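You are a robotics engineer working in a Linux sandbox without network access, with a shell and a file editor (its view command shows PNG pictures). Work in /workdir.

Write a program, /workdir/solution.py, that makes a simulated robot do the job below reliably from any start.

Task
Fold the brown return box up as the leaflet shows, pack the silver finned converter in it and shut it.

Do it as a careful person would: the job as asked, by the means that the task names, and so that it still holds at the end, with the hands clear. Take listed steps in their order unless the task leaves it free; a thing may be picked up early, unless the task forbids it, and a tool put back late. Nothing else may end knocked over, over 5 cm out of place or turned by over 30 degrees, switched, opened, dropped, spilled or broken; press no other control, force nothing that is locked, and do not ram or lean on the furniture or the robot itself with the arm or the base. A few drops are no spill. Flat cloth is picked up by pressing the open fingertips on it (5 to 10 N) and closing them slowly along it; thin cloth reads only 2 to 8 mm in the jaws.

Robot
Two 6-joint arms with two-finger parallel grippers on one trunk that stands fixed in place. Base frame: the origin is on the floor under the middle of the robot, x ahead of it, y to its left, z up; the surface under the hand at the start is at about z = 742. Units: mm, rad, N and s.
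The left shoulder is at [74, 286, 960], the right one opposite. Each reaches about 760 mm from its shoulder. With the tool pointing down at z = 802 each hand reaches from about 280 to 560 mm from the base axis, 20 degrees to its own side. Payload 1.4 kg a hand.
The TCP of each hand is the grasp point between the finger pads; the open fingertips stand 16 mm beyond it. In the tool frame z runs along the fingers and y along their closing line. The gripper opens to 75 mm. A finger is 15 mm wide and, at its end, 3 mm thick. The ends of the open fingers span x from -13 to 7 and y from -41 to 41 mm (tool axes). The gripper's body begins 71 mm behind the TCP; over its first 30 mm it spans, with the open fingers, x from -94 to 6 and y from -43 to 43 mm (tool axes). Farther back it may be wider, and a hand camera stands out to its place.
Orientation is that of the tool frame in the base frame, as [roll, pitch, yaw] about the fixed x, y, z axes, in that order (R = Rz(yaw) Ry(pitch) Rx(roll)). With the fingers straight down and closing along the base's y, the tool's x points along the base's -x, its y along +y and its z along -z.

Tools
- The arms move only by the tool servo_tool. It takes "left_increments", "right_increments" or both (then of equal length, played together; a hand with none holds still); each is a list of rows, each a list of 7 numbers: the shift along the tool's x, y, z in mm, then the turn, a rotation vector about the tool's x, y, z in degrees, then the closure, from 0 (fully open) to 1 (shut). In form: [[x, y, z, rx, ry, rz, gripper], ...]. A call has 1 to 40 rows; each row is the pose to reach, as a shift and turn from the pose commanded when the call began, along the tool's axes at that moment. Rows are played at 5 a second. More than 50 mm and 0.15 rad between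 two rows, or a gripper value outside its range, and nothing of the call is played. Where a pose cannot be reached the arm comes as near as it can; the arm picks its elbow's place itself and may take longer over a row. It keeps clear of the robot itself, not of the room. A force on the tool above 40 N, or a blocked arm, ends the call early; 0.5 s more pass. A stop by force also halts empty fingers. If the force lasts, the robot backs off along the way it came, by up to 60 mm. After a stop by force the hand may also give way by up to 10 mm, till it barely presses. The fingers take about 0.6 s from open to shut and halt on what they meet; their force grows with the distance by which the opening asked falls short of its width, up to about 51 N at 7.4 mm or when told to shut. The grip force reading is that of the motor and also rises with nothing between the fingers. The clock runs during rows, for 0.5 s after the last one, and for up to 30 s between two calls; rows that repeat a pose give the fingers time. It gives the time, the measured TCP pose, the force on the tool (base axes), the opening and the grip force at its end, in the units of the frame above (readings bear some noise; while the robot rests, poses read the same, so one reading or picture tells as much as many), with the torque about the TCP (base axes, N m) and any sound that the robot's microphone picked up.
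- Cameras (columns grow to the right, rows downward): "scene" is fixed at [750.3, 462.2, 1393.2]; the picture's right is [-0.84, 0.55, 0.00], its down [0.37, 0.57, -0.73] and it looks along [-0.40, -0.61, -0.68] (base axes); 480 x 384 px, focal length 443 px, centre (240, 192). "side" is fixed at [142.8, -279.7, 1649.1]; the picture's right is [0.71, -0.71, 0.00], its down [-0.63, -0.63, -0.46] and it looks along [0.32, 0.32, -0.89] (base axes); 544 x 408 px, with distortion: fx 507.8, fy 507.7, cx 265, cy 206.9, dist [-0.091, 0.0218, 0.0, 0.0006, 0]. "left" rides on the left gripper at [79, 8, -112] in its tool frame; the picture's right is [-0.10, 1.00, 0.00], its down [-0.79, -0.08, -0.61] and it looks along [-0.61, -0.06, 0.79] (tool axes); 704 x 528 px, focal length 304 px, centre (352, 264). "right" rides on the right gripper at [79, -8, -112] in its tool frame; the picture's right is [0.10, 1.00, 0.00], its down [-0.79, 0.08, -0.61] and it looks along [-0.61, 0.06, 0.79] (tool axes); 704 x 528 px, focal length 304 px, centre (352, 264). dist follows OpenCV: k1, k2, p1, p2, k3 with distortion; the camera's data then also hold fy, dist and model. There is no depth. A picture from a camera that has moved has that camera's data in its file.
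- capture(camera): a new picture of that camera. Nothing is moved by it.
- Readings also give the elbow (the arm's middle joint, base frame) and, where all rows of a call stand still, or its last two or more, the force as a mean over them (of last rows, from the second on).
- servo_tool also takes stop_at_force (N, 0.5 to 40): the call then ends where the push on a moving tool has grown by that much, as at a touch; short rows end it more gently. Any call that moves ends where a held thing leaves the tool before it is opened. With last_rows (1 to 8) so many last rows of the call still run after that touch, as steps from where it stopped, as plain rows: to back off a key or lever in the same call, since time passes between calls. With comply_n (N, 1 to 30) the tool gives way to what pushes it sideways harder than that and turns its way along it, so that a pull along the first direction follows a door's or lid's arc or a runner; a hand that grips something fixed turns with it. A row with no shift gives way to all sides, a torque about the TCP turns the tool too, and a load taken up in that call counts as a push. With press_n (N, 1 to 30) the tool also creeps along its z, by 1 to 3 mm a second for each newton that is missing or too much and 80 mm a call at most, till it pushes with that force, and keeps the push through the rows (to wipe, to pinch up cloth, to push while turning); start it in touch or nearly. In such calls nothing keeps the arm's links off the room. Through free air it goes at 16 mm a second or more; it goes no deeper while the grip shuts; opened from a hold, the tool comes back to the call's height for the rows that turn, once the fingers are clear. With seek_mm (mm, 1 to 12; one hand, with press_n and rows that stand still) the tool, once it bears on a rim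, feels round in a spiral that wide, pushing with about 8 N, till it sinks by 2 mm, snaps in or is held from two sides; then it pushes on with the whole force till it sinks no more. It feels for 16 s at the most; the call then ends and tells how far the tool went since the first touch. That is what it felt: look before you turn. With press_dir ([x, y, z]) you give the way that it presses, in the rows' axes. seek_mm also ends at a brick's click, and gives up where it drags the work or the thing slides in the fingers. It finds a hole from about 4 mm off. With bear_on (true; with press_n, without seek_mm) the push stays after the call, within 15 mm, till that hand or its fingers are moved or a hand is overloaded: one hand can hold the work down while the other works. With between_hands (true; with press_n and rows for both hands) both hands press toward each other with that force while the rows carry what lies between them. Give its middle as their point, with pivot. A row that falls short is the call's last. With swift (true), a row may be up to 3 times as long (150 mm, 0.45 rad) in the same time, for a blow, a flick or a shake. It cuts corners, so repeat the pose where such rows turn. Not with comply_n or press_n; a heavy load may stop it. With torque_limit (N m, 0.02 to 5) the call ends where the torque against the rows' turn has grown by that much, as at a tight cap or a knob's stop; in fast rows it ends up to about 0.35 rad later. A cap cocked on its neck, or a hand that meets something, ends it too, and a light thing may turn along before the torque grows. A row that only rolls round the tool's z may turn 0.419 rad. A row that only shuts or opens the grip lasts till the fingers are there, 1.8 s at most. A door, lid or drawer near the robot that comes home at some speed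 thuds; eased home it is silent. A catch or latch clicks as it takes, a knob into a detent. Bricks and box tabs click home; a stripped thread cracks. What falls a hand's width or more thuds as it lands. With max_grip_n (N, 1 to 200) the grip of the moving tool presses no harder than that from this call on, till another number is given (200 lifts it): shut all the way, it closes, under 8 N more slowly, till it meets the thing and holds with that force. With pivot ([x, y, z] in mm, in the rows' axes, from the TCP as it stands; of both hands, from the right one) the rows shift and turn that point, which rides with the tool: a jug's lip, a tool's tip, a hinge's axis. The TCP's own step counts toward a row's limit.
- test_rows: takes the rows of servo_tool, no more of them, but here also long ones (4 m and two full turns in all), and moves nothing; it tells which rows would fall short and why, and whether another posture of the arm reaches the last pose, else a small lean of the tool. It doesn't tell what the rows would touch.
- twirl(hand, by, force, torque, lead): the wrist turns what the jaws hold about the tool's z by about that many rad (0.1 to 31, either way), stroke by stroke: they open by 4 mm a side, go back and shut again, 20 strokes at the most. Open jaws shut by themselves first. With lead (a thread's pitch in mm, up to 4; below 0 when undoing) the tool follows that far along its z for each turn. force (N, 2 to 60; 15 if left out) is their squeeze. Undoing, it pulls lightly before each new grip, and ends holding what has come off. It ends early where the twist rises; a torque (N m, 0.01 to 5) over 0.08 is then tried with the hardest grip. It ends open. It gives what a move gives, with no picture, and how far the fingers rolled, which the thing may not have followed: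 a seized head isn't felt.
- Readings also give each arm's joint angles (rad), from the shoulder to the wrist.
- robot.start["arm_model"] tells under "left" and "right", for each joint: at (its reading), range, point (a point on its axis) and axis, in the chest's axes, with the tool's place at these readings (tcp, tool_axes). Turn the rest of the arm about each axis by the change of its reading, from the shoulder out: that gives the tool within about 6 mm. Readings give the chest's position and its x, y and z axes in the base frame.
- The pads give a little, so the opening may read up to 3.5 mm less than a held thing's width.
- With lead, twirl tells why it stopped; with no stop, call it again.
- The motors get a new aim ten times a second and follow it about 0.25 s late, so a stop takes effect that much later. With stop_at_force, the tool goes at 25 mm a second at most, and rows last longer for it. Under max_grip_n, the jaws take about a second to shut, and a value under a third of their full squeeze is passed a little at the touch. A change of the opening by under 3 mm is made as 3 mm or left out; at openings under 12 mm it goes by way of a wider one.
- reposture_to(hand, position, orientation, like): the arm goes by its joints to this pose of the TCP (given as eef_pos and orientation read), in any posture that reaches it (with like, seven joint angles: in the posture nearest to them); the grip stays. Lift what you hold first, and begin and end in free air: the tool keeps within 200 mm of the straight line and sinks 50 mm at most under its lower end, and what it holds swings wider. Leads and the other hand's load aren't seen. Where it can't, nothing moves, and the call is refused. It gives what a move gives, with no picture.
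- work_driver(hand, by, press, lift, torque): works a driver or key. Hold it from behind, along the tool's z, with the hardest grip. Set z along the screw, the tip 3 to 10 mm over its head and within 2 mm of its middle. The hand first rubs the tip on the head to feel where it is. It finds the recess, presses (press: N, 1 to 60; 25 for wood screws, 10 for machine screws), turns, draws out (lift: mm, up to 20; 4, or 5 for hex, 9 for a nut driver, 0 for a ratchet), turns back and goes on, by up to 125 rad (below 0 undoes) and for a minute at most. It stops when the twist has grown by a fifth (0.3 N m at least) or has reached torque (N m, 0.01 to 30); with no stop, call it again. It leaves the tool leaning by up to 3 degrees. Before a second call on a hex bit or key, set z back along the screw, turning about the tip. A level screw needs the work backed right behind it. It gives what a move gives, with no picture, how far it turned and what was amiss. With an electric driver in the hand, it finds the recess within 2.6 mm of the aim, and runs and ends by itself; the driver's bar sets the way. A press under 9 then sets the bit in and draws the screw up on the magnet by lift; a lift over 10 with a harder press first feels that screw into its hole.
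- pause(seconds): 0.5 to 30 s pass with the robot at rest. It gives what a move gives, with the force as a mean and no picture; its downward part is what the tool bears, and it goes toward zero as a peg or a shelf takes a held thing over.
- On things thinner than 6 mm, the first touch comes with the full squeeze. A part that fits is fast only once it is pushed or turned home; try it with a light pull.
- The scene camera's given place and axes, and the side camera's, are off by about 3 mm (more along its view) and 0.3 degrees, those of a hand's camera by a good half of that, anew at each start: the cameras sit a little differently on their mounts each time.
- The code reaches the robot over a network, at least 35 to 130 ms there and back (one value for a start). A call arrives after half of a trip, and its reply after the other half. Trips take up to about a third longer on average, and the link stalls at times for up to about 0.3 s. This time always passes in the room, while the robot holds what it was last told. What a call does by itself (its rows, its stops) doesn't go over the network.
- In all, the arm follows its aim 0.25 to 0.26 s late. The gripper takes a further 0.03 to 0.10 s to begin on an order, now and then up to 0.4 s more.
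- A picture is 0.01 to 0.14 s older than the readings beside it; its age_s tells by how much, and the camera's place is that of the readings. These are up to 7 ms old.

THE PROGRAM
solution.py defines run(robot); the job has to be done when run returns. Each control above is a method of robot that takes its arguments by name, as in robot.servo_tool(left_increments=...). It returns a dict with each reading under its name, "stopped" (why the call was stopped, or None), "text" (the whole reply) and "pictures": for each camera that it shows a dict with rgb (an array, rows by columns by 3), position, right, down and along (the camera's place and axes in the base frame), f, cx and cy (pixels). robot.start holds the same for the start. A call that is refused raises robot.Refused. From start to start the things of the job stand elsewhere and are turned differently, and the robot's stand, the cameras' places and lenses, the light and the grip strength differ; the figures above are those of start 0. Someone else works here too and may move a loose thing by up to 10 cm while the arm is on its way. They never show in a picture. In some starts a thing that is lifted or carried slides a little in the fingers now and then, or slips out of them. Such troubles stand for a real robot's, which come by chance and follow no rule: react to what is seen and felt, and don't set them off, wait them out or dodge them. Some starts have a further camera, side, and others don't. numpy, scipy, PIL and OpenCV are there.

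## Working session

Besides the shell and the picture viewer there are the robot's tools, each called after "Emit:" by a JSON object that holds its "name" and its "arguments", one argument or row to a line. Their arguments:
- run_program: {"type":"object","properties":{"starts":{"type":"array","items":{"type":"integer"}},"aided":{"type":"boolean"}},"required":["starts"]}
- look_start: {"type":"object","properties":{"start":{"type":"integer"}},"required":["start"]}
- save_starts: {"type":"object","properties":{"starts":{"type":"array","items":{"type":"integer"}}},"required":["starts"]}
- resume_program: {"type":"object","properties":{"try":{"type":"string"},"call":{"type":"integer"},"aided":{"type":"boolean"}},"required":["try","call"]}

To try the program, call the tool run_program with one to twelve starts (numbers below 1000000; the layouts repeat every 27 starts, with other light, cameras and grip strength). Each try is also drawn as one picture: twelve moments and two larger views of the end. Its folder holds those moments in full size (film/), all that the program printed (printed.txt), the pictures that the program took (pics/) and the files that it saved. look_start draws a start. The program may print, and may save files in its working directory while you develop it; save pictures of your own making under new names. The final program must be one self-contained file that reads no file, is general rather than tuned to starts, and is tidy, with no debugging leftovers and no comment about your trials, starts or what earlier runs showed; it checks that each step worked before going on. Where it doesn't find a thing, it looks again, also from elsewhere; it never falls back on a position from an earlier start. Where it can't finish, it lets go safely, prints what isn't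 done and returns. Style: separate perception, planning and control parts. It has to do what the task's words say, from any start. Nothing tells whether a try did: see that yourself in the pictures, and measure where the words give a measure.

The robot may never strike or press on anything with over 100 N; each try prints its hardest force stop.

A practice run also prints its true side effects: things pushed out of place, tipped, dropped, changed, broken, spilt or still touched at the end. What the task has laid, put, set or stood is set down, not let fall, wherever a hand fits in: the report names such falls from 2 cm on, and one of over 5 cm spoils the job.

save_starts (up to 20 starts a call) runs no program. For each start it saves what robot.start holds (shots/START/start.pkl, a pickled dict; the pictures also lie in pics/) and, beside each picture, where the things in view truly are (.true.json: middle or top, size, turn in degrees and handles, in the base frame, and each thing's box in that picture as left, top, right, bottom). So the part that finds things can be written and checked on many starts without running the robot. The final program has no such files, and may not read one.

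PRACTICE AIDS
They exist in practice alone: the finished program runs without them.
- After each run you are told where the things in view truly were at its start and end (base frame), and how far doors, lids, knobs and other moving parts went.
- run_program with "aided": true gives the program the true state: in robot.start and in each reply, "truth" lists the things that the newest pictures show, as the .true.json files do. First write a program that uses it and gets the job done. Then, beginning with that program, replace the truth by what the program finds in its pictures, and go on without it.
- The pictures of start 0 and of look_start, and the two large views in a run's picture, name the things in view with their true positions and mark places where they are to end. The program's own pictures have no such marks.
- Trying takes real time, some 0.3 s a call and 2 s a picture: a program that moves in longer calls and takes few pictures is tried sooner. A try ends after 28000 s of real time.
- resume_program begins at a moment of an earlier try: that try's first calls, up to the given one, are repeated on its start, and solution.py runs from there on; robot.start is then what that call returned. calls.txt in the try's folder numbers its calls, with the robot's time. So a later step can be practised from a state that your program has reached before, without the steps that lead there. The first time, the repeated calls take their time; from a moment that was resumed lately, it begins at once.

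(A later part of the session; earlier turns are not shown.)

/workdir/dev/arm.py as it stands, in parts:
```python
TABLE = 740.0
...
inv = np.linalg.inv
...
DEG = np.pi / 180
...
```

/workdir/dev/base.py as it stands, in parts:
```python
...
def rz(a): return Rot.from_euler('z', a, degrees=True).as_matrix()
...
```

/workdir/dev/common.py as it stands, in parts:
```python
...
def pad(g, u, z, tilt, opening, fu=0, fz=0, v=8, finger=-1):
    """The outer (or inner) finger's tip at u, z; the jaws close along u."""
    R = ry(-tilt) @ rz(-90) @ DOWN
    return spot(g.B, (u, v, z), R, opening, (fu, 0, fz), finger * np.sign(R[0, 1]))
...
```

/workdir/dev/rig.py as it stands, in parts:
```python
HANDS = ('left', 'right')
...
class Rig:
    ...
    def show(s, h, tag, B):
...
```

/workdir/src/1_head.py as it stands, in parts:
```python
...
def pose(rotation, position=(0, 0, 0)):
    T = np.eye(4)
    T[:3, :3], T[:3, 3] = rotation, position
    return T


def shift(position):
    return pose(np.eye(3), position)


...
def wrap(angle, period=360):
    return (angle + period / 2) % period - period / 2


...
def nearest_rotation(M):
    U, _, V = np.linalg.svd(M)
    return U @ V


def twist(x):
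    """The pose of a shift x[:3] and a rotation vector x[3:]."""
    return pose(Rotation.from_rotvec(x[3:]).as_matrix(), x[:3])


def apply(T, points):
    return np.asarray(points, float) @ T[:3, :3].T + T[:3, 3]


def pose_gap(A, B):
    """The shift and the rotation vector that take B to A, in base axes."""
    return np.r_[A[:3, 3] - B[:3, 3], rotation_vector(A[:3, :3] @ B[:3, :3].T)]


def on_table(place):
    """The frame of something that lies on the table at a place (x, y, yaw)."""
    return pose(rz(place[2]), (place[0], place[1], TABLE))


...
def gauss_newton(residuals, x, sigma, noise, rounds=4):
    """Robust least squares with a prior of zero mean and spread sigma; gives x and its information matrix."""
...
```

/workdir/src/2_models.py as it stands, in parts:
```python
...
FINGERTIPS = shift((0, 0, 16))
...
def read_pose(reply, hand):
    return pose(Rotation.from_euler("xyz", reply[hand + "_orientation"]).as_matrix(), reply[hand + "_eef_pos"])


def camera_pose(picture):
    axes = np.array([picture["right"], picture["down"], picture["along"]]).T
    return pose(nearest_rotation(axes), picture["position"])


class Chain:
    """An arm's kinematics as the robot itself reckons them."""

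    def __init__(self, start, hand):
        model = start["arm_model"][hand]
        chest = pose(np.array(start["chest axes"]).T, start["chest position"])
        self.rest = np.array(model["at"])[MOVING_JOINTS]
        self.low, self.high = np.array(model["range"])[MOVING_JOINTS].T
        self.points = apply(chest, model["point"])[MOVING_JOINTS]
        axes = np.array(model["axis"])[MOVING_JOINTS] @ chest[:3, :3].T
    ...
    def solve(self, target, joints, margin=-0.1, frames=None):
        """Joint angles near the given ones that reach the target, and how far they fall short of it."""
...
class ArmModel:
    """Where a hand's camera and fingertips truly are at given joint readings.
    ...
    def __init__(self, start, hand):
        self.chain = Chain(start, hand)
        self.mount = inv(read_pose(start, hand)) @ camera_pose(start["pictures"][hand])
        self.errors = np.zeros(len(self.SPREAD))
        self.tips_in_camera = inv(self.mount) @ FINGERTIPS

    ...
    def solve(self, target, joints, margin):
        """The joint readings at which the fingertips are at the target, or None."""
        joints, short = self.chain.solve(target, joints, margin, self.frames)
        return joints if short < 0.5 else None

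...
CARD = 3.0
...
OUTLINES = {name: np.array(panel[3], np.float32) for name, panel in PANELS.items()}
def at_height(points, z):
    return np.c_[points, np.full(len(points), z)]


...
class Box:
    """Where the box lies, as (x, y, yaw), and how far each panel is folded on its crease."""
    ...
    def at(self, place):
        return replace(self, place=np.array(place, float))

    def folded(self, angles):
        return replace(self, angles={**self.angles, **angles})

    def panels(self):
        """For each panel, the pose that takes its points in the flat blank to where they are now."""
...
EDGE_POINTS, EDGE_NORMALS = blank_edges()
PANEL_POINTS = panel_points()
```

```bash
cd /workdir/src && python3 - <<'E'
s=open('2_models.py').read()
s=s.replace('''        self.mount = inv(read_pose(start, hand)) @ camera_pose(start["pictures"][hand])
''','''        self.mount = camera_mount(SIDE_OF[hand])
''')
s=s.replace('''class Chain:
''','''def camera_mount(side):
    axes = [[-0.0978 * side, -0.7869, -0.6093], [0.9952, -0.0773 * side, -0.0596 * side], [0, -0.6123, 0.7906]]
    return pose(nearest_rotation(np.array(axes)), (79.05, 7.6 * side, -112.15))


class Chain:
''')
open('2_models.py','w').write(s)
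E
cat > 3_perception.py <<'E'
# ----------------------------------------------------------------------------------- perception

GRIPPER_BODY = np.s_[455:520, 260:440]
CONVERTER = np.array([88.0, 50.0, 24.0])
FIN_PITCH = 6.9


def blur(image, sigma):
    return cv2.GaussianBlur(np.float32(image), (0, 0), sigma)


def sample(image, pixels, order=1):
    return map_coordinates(image, [pixels[..., 1], pixels[..., 0]], order=order)


class View:
    """A hand camera's picture, sorted by colour. The grey body of the gripper sets the white balance."""

    def __init__(self, picture, hand, joints, camera):
        self.hand, self.joints, self.camera = hand, joints, camera
        self.focal, self.centre = picture["f"], np.array([picture["cx"], picture["cy"]]) - 0.5
        rgb = np.float32(picture["rgb"]) + 1
        grey = rgb[GRIPPER_BODY].mean((0, 1))
        self.rgb = rgb * (grey.mean() / grey)
        self.height, self.width = rgb.shape[:2]
        red, green, blue = np.log(blur(self.rgb, 1.2)).transpose(2, 0, 1)
        warmth, greenness, light = red - blue, green - (red + blue) / 2, np.exp(green)
        mat = (np.abs(warmth) < 0.15) & (greenness > 0.04) & (light > 1.5 * grey.mean())
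        light /= np.percentile(light[mat], 70) if mat.sum() > 2000 else 3.8 * grey.mean()
        neutral = (np.abs(warmth) < 0.2) & (greenness < 0.04)
        dark = (warmth < 0.25) & (light < 0.42) & ~mat
        _, blobs = cv2.connectedComponents(cv2.morphologyEx(np.uint8(dark), cv2.MORPH_OPEN, np.ones((3, 3))))
        own = (blobs == np.bincount(blobs[GRIPPER_BODY].ravel()).argmax()) & dark
        self.seen = cv2.dilate(np.uint8(own), np.ones((7, 7))) == 0
        self.mat = mat & self.seen
        self.grey = neutral & self.seen
        self.card = (warmth > 0.39) & (warmth < 0.85) & (np.abs(greenness - 0.05) < 0.08) & (light > 0.08)
        self.bare = self.mat | (self.seen & (warmth < 0.2) & (light > 0.55))
        self.evidence = np.float32(self.card) - np.float32(self.bare)

    def pixels(self, points):
        """Where points given in the camera's frame show."""
        return points[..., :2] / np.maximum(points[..., 2:], 1.0) * self.focal + self.centre

    def project(self, points):
        return self.pixels(apply(inv(self.camera), points))

    def silhouette(self, box):
        mask = np.zeros((self.height, self.width), np.uint8)
        to_camera = inv(self.camera)
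        for name, frame in box.panels().items():
            corners = apply(to_camera @ frame, np.vstack([at_height(OUTLINES[name], z) for z in (0, CARD)]))
            if corners[:, 2].min() > 20:
                cv2.fillConvexPoly(mask, cv2.convexHull(np.int32(np.round(self.pixels(corners) * 16))), 1, shift=4)
        return mask

    def agreement(self, box):
        """The pixels of card, less those of bare ground, that the box would cover."""
        mask = self.silhouette(box)
        return cv2.mean(self.evidence, mask)[0] * cv2.countNonZero(mask)

    def top_view(self, image, centre, half, scale, z, yaw=0):
        """The image laid onto the level z round a centre; columns run along the yaw, `scale` mm apart."""
        plane = inv(self.camera) @ pose(rz(yaw), (*centre[:2], z))
        lens = np.array([[self.focal, 0, self.centre[0]], [0, self.focal, self.centre[1]], [0, 0, 1]])
        H = lens @ plane[:3, [0, 1, 3]] @ [[scale, 0, -half], [0, scale, -half], [0, 0, 1]]
        size = int(2 * half / scale) + 1
        laid = cv2.warpPerspective(np.float32(image), H, (size, size), flags=cv2.INTER_LINEAR | cv2.WARP_INVERSE_MAP)
        steps = np.arange(size)
        return laid * (H[2, 0] * steps + H[2, 1] * steps[:, None] + H[2, 2] > 20)


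def search_box(views, box, distance, angle):
    """The best place for the box, folded as it is, within that distance and angle of where it was."""
    frames = box.at((0, 0, 0)).panels()
    points = np.vstack([apply(frames[name], spread[::2]) for name, spread in PANEL_POINTS.items()])
    offsets = at_height(box.place[:2] + np.mgrid[-distance:distance + 1:10, -distance:distance + 1:10].reshape(2, -1).T, 0)
    images = [np.pad(blur(view.evidence, 2), 1) for view in views]
    candidates = []
    for yaw in box.place[2] + np.arange(-angle, angle + 1, 6):
        scores = 0
        for view, image in zip(views, images):
            local = np.float32(apply(inv(view.camera), points @ rz(yaw).T)) + np.float32(offsets @ view.camera[:3, :3])[:, None]
            pixels = np.clip(view.pixels(local) + 1.5, 0, (view.width + 1, view.height + 1)).astype(int)
            scores = scores + image[pixels[..., 1], pixels[..., 0]].sum(1)
        candidates.append((scores.max(), (*offsets[scores.argmax(), :2], wrap(yaw))))
    fits = [fit_box(views, box.at(place), steps=(6, 3)) for _, place in sorted(candidates)[-4:]]
    return min(fits, key=lambda fit: misfit(views, fit))


def fit_box(views, box, ranges=None, steps=(6, 3, 1.5, 0.7, 0.3)):
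    """Refine the box's place, and the angles of the panels that `ranges` gives a range for."""
    ranges, expected = ranges or {}, box.angles

    def score(candidate):
        departure = sum(abs(candidate.angles[name] - expected[name]) for name in ranges)
        return sum(view.agreement(candidate) for view in views) - 1.5 * departure

    for step in steps:
        if step >= 3:
            for name, (low, high) in ranges.items():
                box = max([box] + [box.folded({name: a}) for a in np.arange(low, high + 1, 6.0)], key=score)
        best, improved = score(box), True
        while improved:
            improved = False
            for change in (step, -step):
                moves = [lambda b, d=d: b.at(b.place + change * d) for d in np.diag([1, 1, 0.5])]
                moves += [lambda b, n=name: b.folded({n: np.clip(b.angles[n] + 1.5 * change, *ranges[n])}) for name in ranges]
                for move in moves:
                    candidate = move(box)
                    value = score(candidate)
                    if value > best:
                        box, best, improved = candidate, value, True
    return box


def misfit(views, box):
    """Bare ground within the box's outline and card just outside it, as a share of the card within."""
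    wrong = right = 0
    for view in views:
        mask = view.silhouette(box)
        core, rim, around = cv2.erode(mask, np.ones((3, 3))), cv2.dilate(mask, np.ones((3, 3))), cv2.dilate(mask, np.ones((25, 25)))
        wrong += view.bare[core > 0].sum() + view.card[around > rim].sum()
        right += view.card[mask > 0].sum()
    return (wrong + 100) / (right + 1)


def blank_in_camera(view, box):
    """The flat blank's full pose in the camera's frame from its edges, with the information matrix, or None."""
    rgb = blur(view.rgb, 0.7)
    red, green, blue = np.median(rgb[view.card & (view.silhouette(box) > 0)], axis=0)
    off_card = rgb[..., 1] + rgb[..., 2] - (green + blue) / red * rgb[..., 0]
    card, mat = np.float32(view.card), np.float32(view.mat)
    guess, x = inv(view.camera) @ box.frame, np.zeros(6)
    for reach in (20, 12, 6, 3, 3):
        T = twist(x) @ guess
        cut_face_shows = ((inv(T)[:3, 3] - at_height(EDGE_POINTS, 0)) * EDGE_NORMALS).sum(1) > 0
        points = np.c_[EDGE_POINTS, np.where(cut_face_shows, 0, CARD)]
        pixels = view.pixels(apply(T, points))
        along = view.pixels(apply(T, points + np.cross((0, 0, 1), EDGE_NORMALS))) - pixels
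        along /= norm(along, axis=1)[:, None] + 1e-9
        across = np.c_[-along[:, 1], along[:, 0]]
        offsets = np.arange(-reach - 8, reach + 8.1, 0.5)
        lines = pixels[:, None] + offsets[:, None] * across[:, None]
        profile = sum(sample(off_card, lines + a * along[:, None]) for a in (-1.2, 0, 1.2)) / 3
        on_card, on_mat, c = sample(card, lines), sample(mat, lines), np.arange(16, len(offsets) - 16)
        border = (np.maximum(on_card[:, c - 7], on_card[:, c - 15]) > 0.5) & (np.maximum(on_mat[:, c + 5], on_mat[:, c + 8]) > 0.5)
        strength = (profile[:, c + 3] - profile[:, c - 3]) * border * np.exp(-0.5 * (offsets[c] / reach) ** 2)
        found = (strength.max(1) > 0.07 * red) & (np.abs(pixels - view.centre) < view.centre - 8).all(1)
        if found.sum() < 70:
            return None
        window = c[strength.argmax(1)][:, None] + np.arange(-4, 5)
        slope = np.maximum(np.take_along_axis(profile, window + 1, 1) - np.take_along_axis(profile, window - 1, 1), 0) ** 2 + 1e-6
        edges = pixels + ((slope * offsets[window]).sum(1) / slope.sum(1) + 0.15)[:, None] * across

        def residuals(x):
            return ((view.pixels(apply(twist(x) @ guess, points)) - edges) * across).sum(1)[found]

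        x, information = gauss_newton(residuals, x, np.r_[[25] * 3, [0.1] * 3], max(reach / 4, 0.7))
    return (twist(x) @ guess, information) if np.median(np.abs(residuals(x))) < 0.4 else None


def calibrate(models, sightings, place):
    """Fit both arms' errors to sightings (view, blank's pose in the camera, information) of the blank at rest.

    Gives the blank's place and how far each sighting is off, in units of its own uncertainty."""
    n = len(ArmModel.SPREAD)
    own = {"left": np.arange(n), "right": np.arange(n, 2 * n)}
    sigma = np.r_[ArmModel.SPREAD, ArmModel.SPREAD, 30, 30, 10]
    floor = np.diag(np.r_[[0.35] * 3, [0.06 * DEG] * 3] ** 2)
    x = np.zeros(len(sigma))

    def gap(x, view, seen):
        camera = models[view.hand].camera(view.joints, x[own[view.hand]])
        return pose_gap(inv(camera) @ on_table(place + x[-3:]) @ inv(seen), np.eye(4))

    for turn in range(6):
        H, gradient, misses = np.eye(len(x)), x / sigma, []
        for view, seen, information in sightings:
            whiten = np.linalg.cholesky(inv(2 * inv(information) + floor)).T
            r, columns = whiten @ gap(x, view, seen), np.r_[own[view.hand], 2 * n:2 * n + 3]
            J = np.array([(whiten @ gap(x + 1e-3 * step, view, seen) - r) / 1e-3 for step in np.diag(sigma)[columns]]).T
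            weight = 1 / (1 + r @ r / 25) if turn > 1 else 1.0
            H[np.ix_(columns, columns)] += weight * J.T @ J
            gradient[columns] += weight * J.T @ r
            misses.append(norm(r))
        x = x - sigma * np.linalg.solve(H, gradient)
    for hand in HANDS:
        models[hand].errors = x[own[hand]]
    return place + x[-3:], np.array(misses)


def fingertip_pixel(view, guess):
    """Where the end of an open finger shows against a plain light ground, or None."""
    left, top = np.round(guess).astype(int) - (20, 12)
    patch = cv2.resize(view.rgb[top:top + 26, left:left + 40].mean(-1), None, fx=4, fy=4, interpolation=cv2.INTER_CUBIC)
    dark, light = np.percentile(patch[72:], 8), np.median(patch[:40])
    if light < 1.6 * dark or patch[:16].min() < 0.7 * light:
        return None
    _, blobs, stats, _ = cv2.connectedComponentsWithStats(np.uint8(patch < (dark + light) / 2))
    finger = blobs == 1 + stats[1:, cv2.CC_STAT_AREA].argmax()
    widths = finger.sum(1)
    end = np.argmax(widths >= 10)
    if not 8 < end < 76 or not 22 < widths[end + 16] < 52:
        return None
    return np.array([left + (np.nonzero(finger[end + 4:end + 20])[1].mean() + 0.5) / 4 - 0.5, top + end / 4 - 0.5])


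def tips_in_camera(model, views):
    """The fingertips' pose in the camera's frame, from views with the fingers wide open, or None."""
    ends = apply(inv(model.mount), [(6, -39, 16), (6, 39, 16)])
    rounding = np.array([(-0.8, 0.7), (1.3, 0.7)])
    found = []
    for guess in views[0].pixels(ends):
        pixels = [p for p in (fingertip_pixel(view, guess) for view in views) if p is not None]
        if not pixels:
            return None
        found.append(np.median(pixels, axis=0))
    offset, _ = gauss_newton(lambda t: (views[0].pixels(ends + t) + rounding - found).ravel(), np.zeros(3), np.array([2.0, 2, 4]), 0.5)
    return shift(offset) @ inv(model.mount) @ FINGERTIPS


@dataclass(frozen=True)
class Mat:
    """The borders of the free part of the green mat."""

    front: float
    back: float
    right: float
    left: float


def best_run(values):
    """The first and the last index of the stretch with the greatest sum."""
    sums = np.r_[0, np.cumsum(values)]
    end = np.argmax(sums - np.minimum.accumulate(sums))
    return np.array([np.argmin(sums[:end + 1]) - 0.5, end - 0.5])


def find_mat(views, box):
    half, scale = 450, 5
    green = other = 0
    for view in views:
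        clear = view.seen & (cv2.dilate(view.silhouette(box), np.ones((9, 9))) == 0)
        green = green + view.top_view(view.mat & clear, box.place, half, scale, TABLE)
        other = other + view.top_view(~view.mat & clear, box.place, half, scale, TABLE)
    votes = np.sign(green - 0.5 * other)
    middle = half // scale
    rows = best_run(votes[:, middle - 15:middle + 35].sum(1))
    columns = best_run(votes[int(rows[0]) + 5:int(rows[1]) - 5].sum(0))
    return Mat(*(box.place[0] - half + scale * columns), *(box.place[1] - half + scale * rows))


def find_converter(view, centre, distance, floor=TABLE):
    """The place of the converter's finned body within that distance of the centre, or None.

    It shows as a grey oblong on a ground of another colour, ribbed along its length."""
    scale, half, z = 1.5, distance + 75, floor + CONVERTER[2] / 2
    light = np.log(view.rgb.mean(-1))
    ribs = np.clip(light - blur(light, 3), -0.15, 0.15) * view.grey
    greyness = np.float32(view.grey) - np.float32(view.seen & ~view.grey)
    steps = np.arange(-half, half + 0.01, scale)
    wave = 2 * np.pi * steps[:, None] / FIN_PITCH
    within = np.hypot(steps, steps[:, None]) < distance

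    def mean(image, margin=0.0):
        return cv2.blur(np.float32(image), tuple(int((side + 2 * margin) / scale) | 1 for side in CONVERTER[:2]))

    def match(yaw):
        grey, pattern = (view.top_view(image, centre, half, scale, z, yaw) for image in (greyness, ribs))
        ribbed = np.hypot(mean(pattern * np.cos(wave), -4), mean(pattern * np.sin(wave), -4))
        contrast = mean(grey) - (mean(grey, 16) * 9840 - mean(grey, 6) * 6200) / 3640
        scores = (contrast + 40 * ribbed) * within
        row, column = np.unravel_index(scores.argmax(), scores.shape)
        position = centre[:2] + rz(yaw)[:2, :2] @ (steps[column], steps[row])
        return scores[row, column], ribbed[row, column], (*position, wrap(yaw, 180))

    yaw = max(map(match, range(0, 180, 4)))[2][2]
    score, ribbed, place = max(map(match, yaw + np.arange(-3, 3.1)))
    return (np.array(place), score, ribbed)


E
cat > /tmp/t1.py <<'E'
import pickle,json,time,sys
for f in ('1_head','2_models','3_perception'): exec(open(f'/workdir/src/{f}.py').read())
np.set_printoptions(precision=1,suppress=True,linewidth=200)
TP=json.load(open('/workdir/dev/trueposes.json'))
for n in range(int(sys.argv[1]),int(sys.argv[2])):
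    s=pickle.load(open(f'/workdir/shots/{n}/start.pkl','rb')); true=np.array(TP[n%27])/[1,1,DEG]
    for h in HANDS:
        p=s['pictures'][h]; t=time.time(); v=View(p,h,None,camera_pose(p))
        b=search_box([v],Box(np.array([380,100,0.])),220,180); t1=time.time()-t
        r=blank_in_camera(v,b)
        T={t['name']:t for t in json.load(open(f'/workdir/shots/{n}/pics/000_{h}.true.json'))['things']}.get('silver finned converter')
        t=time.time(); c=find_converter(v,np.array([400,-80.]),230)
        print(n,h[0],b.place-true,'mis %.3f'%misfit([v],b),'pnp',r is not None,'%.1fs'%t1,'| conv',c[0]-[*T['centre'][:2],wrap(T['yaw'],180)] if T else 'none','%.2f %.4f'%c[1:],T and T.get('box'),'%.1fs'%(time.time()-t))
E
cd /workdir; (python3 /tmp/t1.py 0 14 > /tmp/o1 2>&1 & python3 /tmp/t1.py 14 27 > /tmp/o2 2>&1; wait); cat /tmp/o1 /tmp/o2
```

```text
0 l [  2.9 -23.6  -1.4] mis 0.031 pnp True 2.2s | conv [ 13.9 -42.9  -3. ] 5.01 0.0769 [90, 202, 192, 290] 0.6s
0 r [-4.1  3.4 -1.4] mis 0.014 pnp True 2.0s | conv [ 0.8  5.9 -1. ] 2.65 0.0165 [391, 117, 453, 225] 0.5s
1 l [-6.8 14.6 -2.1] mis 0.027 pnp True 2.4s | conv [-16.5  16.6   0. ] 2.46 0.0206 [0, 42, 124, 168] 0.7s
1 r [  0.2 -15.4   2.4] mis 0.062 pnp True 2.3s | conv [  2.4 -16.9   1. ] 3.38 0.0352 [257, 78, 339, 196] 0.5s
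2 l [-12.9  -6.4  -2.5] mis 0.022 pnp True 2.4s | conv [-20.9 -25.6   0. ] 2.92 0.0234 [55, 199, 154, 273] 0.6s
2 r [-13.9 -12.4   0.5] mis 0.057 pnp True 2.9s | conv [-12.8  -8.2   5. ] 2.15 0.0061 [313, 201, 376, 278] 0.7s
3 l [ 2.6  3.9 -0.7] mis 0.019 pnp True 2.8s | conv [ 7.  16.3 -1. ] 2.40 0.0230 [92, 175, 191, 265] 0.7s
3 r [-51.4  12.9  -5.2] mis 0.036 pnp True 2.8s | conv [-25.1  15.3   1. ] 2.33 0.0117 [561, 203, 626, 272] 0.7s
4 l [-15.7   5.6   1.3] mis 0.058 pnp True 2.8s | conv [-17.8  11.6   3. ] 2.21 0.0095 [156, 217, 209, 281] 0.6s
4 r [234.3  69.6 -72.2] mis 0.978 pnp False 2.5s | conv [24.5 -3.3 -1. ] 1.45 0.0051 [629, 221, 704, 289] 0.4s
5 l [  2.9 -11.2   1. ] mis 0.012 pnp True 2.2s | conv [ 27.8 -31.1   3. ] 3.20 0.0485 [116, 280, 202, 328] 0.5s
5 r [35.9 16.8 -2. ] mis 0.012 pnp True 2.4s | conv [33.7 11.4 -4. ] 1.99 0.0200 [516, 292, 577, 340] 0.4s
6 l [ 21.4 -14.    1.1] mis 0.024 pnp True 2.1s | conv [ 28.  -40.8   4. ] 4.08 0.0536 [71, 186, 174, 236] 0.4s
6 r [-2.6 -1.   1.1] mis 0.039 pnp True 2.0s | conv [ 5.9 -8.2  2. ] 2.63 0.0169 [320, 158, 418, 232] 0.5s
7 l [  1.2 -18.9  -2. ] mis 0.011 pnp True 2.5s | conv [ -6.2 -36.6  -1. ] 4.58 0.0637 [7, 73, 144, 180] 0.7s
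7 r [ 0.2 11.1 -3.5] mis 0.021 pnp True 2.8s | conv [-11.3   6.   -3. ] 2.71 0.0164 [326, 30, 412, 143] 0.6s
8 l [0.9 9.5 1.7] mis 0.035 pnp True 2.4s | conv [ 6.1 16.3  2. ] 2.39 0.0135 [98, 236, 179, 306] 0.5s
8 r [255.9 120.5 -47.8] mis 0.653 pnp False 2.4s | conv [39.3 15.3 -2. ] 3.57 0.0400 [588, 230, 684, 306] 0.5s
9 l [-6.   6.7  0.4] mis 0.034 pnp True 2.4s | conv [-360.   -48.3  -73. ] 0.91 0.0090 None 0.5s
9 r [ 4.  -4.3 -1.1] mis 0.051 pnp True 2.4s | conv [ -5.9 -10.3  -1. ] 2.47 0.0131 [324, 294, 375, 350] 0.6s
10 l [-7.6  6.   0.5] mis 0.019 pnp True 2.0s | conv [-10.4   4.1   1. ] 2.24 0.0060 [113, 197, 186, 264] 0.7s
10 r [-19.6 -28.    3.5] mis 0.025 pnp True 2.8s | conv [-12.7  -6.7   5. ] 2.43 0.0145 [549, 233, 625, 295] 0.7s
11 l [ 1.1 -6.4 -1. ] mis 0.010 pnp True 2.7s | conv [  9.7 -28.4   0. ] 3.50 0.0366 [78, 245, 171, 289] 0.6s
11 r [-28.9 -16.4 -16. ] mis 0.082 pnp False 2.2s | conv [ -8.  -25.2   0. ] 1.87 0.0090 [493, 266, 565, 311] 0.4s
12 l [ 9.9 -5.6  3. ] mis 0.009 pnp True 2.1s | conv [ 29.2 -23.7   5. ] 2.83 0.0267 [0, 93, 117, 173] 0.5s
12 r [-13.1   0.4   4.5] mis 0.011 pnp True 2.4s | conv [  1.1 -11.1   3. ] 2.34 0.0078 [244, 29, 370, 146] 0.4s
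13 l [ 5.6 -5.2  3. ] mis 0.009 pnp True 2.6s | conv [ 28.2 -17.4   3. ] 3.14 0.0280 [41, 186, 131, 267] 0.7s
13 r [-129.4 -247.2  -45. ] mis 0.030 pnp False 2.9s | conv [26.5 -5.3 -1. ] 1.73 0.0154 [631, 159, 704, 228] 0.7s
14 l [ 18.8 -16.8  -2.4] mis 0.046 pnp True 3.0s | conv [ 11.1 -18.5  -5. ] 2.64 0.0389 [0, 0, 83, 131] 0.7s
14 r [21.8 27.2 -0.9] mis 0.048 pnp True 2.9s | conv [ 5.3 25.5  1. ] 2.52 0.0121 [350, 27, 426, 154] 0.7s
15 l [ 7.9  1.4 -2.2] mis 0.017 pnp True 3.0s | conv [-2.5 -7.6 -3. ] 2.21 0.0082 [17, 186, 129, 270] 0.7s
15 r [-12.1  -2.6   0.8] mis 0.024 pnp True 3.1s | conv [-10.2  -3.4   1. ] 2.73 0.0184 [316, 155, 381, 247] 0.7s
16 l [20.3 -0.8  2.1] mis 0.015 pnp True 2.4s | conv [41.7 -2.6  0. ] 3.76 0.0449 [115, 217, 212, 292] 0.6s
16 r [-189.7 -182.8  -87.9] mis 0.052 pnp False 2.7s | conv [ 4.9 -9.5 -1. ] 1.91 0.0103 [628, 221, 689, 297] 0.6s
17 l [-10.3  -0.4   0.6] mis 0.011 pnp True 2.6s | conv [-8.2 -7.1  1. ] 2.51 0.0215 [0, 78, 130, 195] 0.5s
17 r [ 6.7 26.6 -2.4] mis 0.041 pnp True 2.5s | conv [-4.3 17.6 -2. ] 2.66 0.0153 [324, 159, 389, 250] 0.7s
18 l [ 1.8 -7.9  1.4] mis 0.012 pnp True 2.8s | conv [ 16.2 -16.6   2. ] 3.92 0.0487 [120, 240, 203, 311] 0.7s
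18 r [ -4.2 -35.9   1.4] mis 0.055 pnp True 2.8s | conv [  1.  -20.2   1. ] 2.17 0.0163 [528, 281, 594, 337] 0.5s
19 l [3.3 7.4 1.9] mis 0.028 pnp True 2.2s | conv [5.8 6.5 3. ] 2.72 0.0194 [27, 137, 130, 228] 0.5s
19 r [ 7.3  7.4 -1.1] mis 0.011 pnp True 2.3s | conv [-2.1  5.3 -1. ] 2.62 0.0149 [340, 97, 411, 201] 0.5s
20 l [2.6 0.1 0.4] mis 0.008 pnp True 2.3s | conv [349.5 -42.  -62. ] 1.70 0.0085 None 0.7s
20 r [ 9.6  3.1 -4.1] mis 0.012 pnp True 2.7s | conv [-8.2  7.4 -4. ] 2.19 0.0062 [286, 8, 367, 149] 0.6s
21 l [-37.  -12.8  -2.6] mis 0.030 pnp True 2.2s | conv [278.8 -39.7 -18. ] 1.54 0.0071 [0, 84, 33, 163] 0.8s
21 r [-5.   4.2 -1.1] mis 0.012 pnp True 2.9s | conv [ 5.7  4.5 -1. ] 2.62 0.0190 [285, 131, 355, 236] 0.8s
22 l [-11.1   4.9  -2.3] mis 0.015 pnp True 2.9s | conv [-10.2   1.7  -2. ] 2.14 0.0100 [41, 222, 133, 279] 0.7s
22 r [-47.1 -29.1   3.7] mis 0.131 pnp False 2.7s | conv [-23.1  -1.9   3. ] 2.03 0.0052 [565, 237, 655, 298] 0.8s
23 l [ 4.3 -6.8  0.1] mis 0.010 pnp True 3.1s | conv [ 20.4 -17.3   0. ] 3.40 0.0338 [143, 220, 206, 299] 0.7s
23 r [255.3 104.2 -32.9] mis 0.323 pnp False 2.4s | conv [-9.3 -7.6  1. ] 1.42 0.0092 [636, 210, 704, 278] 0.5s
24 l [ 18.6 -13.4  -0. ] mis 0.015 pnp True 2.0s | conv [ 36.5 -42.1  -5. ] 4.39 0.0731 [0, 156, 99, 260] 0.5s
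24 r [166.6 168.6 -27. ] mis 0.268 pnp False 2.8s | conv [-19.    3.2   5. ] 2.42 0.0151 [595, 187, 675, 275] 0.8s
25 l [  6.9 -16.5   1.6] mis 0.012 pnp True 2.7s | conv [ 13.7 -31.4   1. ] 4.93 0.0724 [66, 173, 155, 260] 0.7s
25 r [ 4.9 -3.5  0.1] mis 0.025 pnp True 3.1s | conv [-0.3  3.7  1. ] 2.49 0.0117 [343, 88, 426, 201] 0.7s
26 l [-5.5  2.5 -3.3] mis 0.008 pnp True 2.8s | conv [-9.9  0.8 -4. ] 2.44 0.0134 [29, 127, 149, 228] 0.7s
26 r [-5.5 -8.5  1.2] mis 0.030 pnp True 2.9s | conv [-142.5 -248.5 -123. ] 1.55 0.0060 [637, 192, 704, 278] 0.6s
```

```bash
cd /workdir; cat > dev/vis.py <<'E'
def classes(v):
    im=np.uint8(np.clip(v.rgb[...,::-1],0,255)); c=im//3
    c[v.bare]=(120,120,120); c[v.mat]=(60,160,60); c[v.card]=(0,110,230); c[~v.seen]=(70,0,0)
    return im,c
def draw(v,box,im=None,k=1,color=(255,80,0)):
    im=np.uint8(np.clip(v.rgb[...,::-1],0,255)).copy() if im is None else im
    if k!=1 and im.shape[0]==v.height: im=cv2.resize(im,None,fx=k,fy=k,interpolation=cv2.INTER_CUBIC)
    for name,F in box.panels().items():
        C=apply(inv(v.camera)@F,at_height(OUTLINES[name],1.5))
        if C[:,2].min()>10: cv2.polylines(im,[np.int32(np.round(((v.pixels(C)+.5)*k-.5)*8))],True,color,1,cv2.LINE_AA,3)
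    return im
def montage(ims,cols,path='/workdir/v/m1.png',scale=1):
    ims=[cv2.resize(i,None,fx=scale,fy=scale,interpolation=cv2.INTER_AREA) if scale!=1 else i for i in ims]
    while len(ims)%cols: ims.append(ims[0]*0)
    cv2.imwrite(path,np.vstack([np.hstack(ims[i:i+cols]) for i in range(0,len(ims),cols)]))
E
cat > /tmp/t2.py <<'E'
import pickle,json,time,sys
for f in ('1_head','2_models','3_perception'): exec(open(f'/workdir/src/{f}.py').read())
exec(open('/workdir/dev/vis.py').read())
ims=[]
for n,h in ((13,'right'),(16,'right'),(22,'right'),(11,'right'),(6,'right'),(14,'left')):
    p=pickle.load(open(f'/workdir/shots/{n}/start.pkl','rb'))['pictures'][h]; ims+=classes(View(p,h,None,camera_pose(p)))
montage(ims,4,scale=.6)
E
python3 /tmp/t2.py
```

```text
(no output)
```

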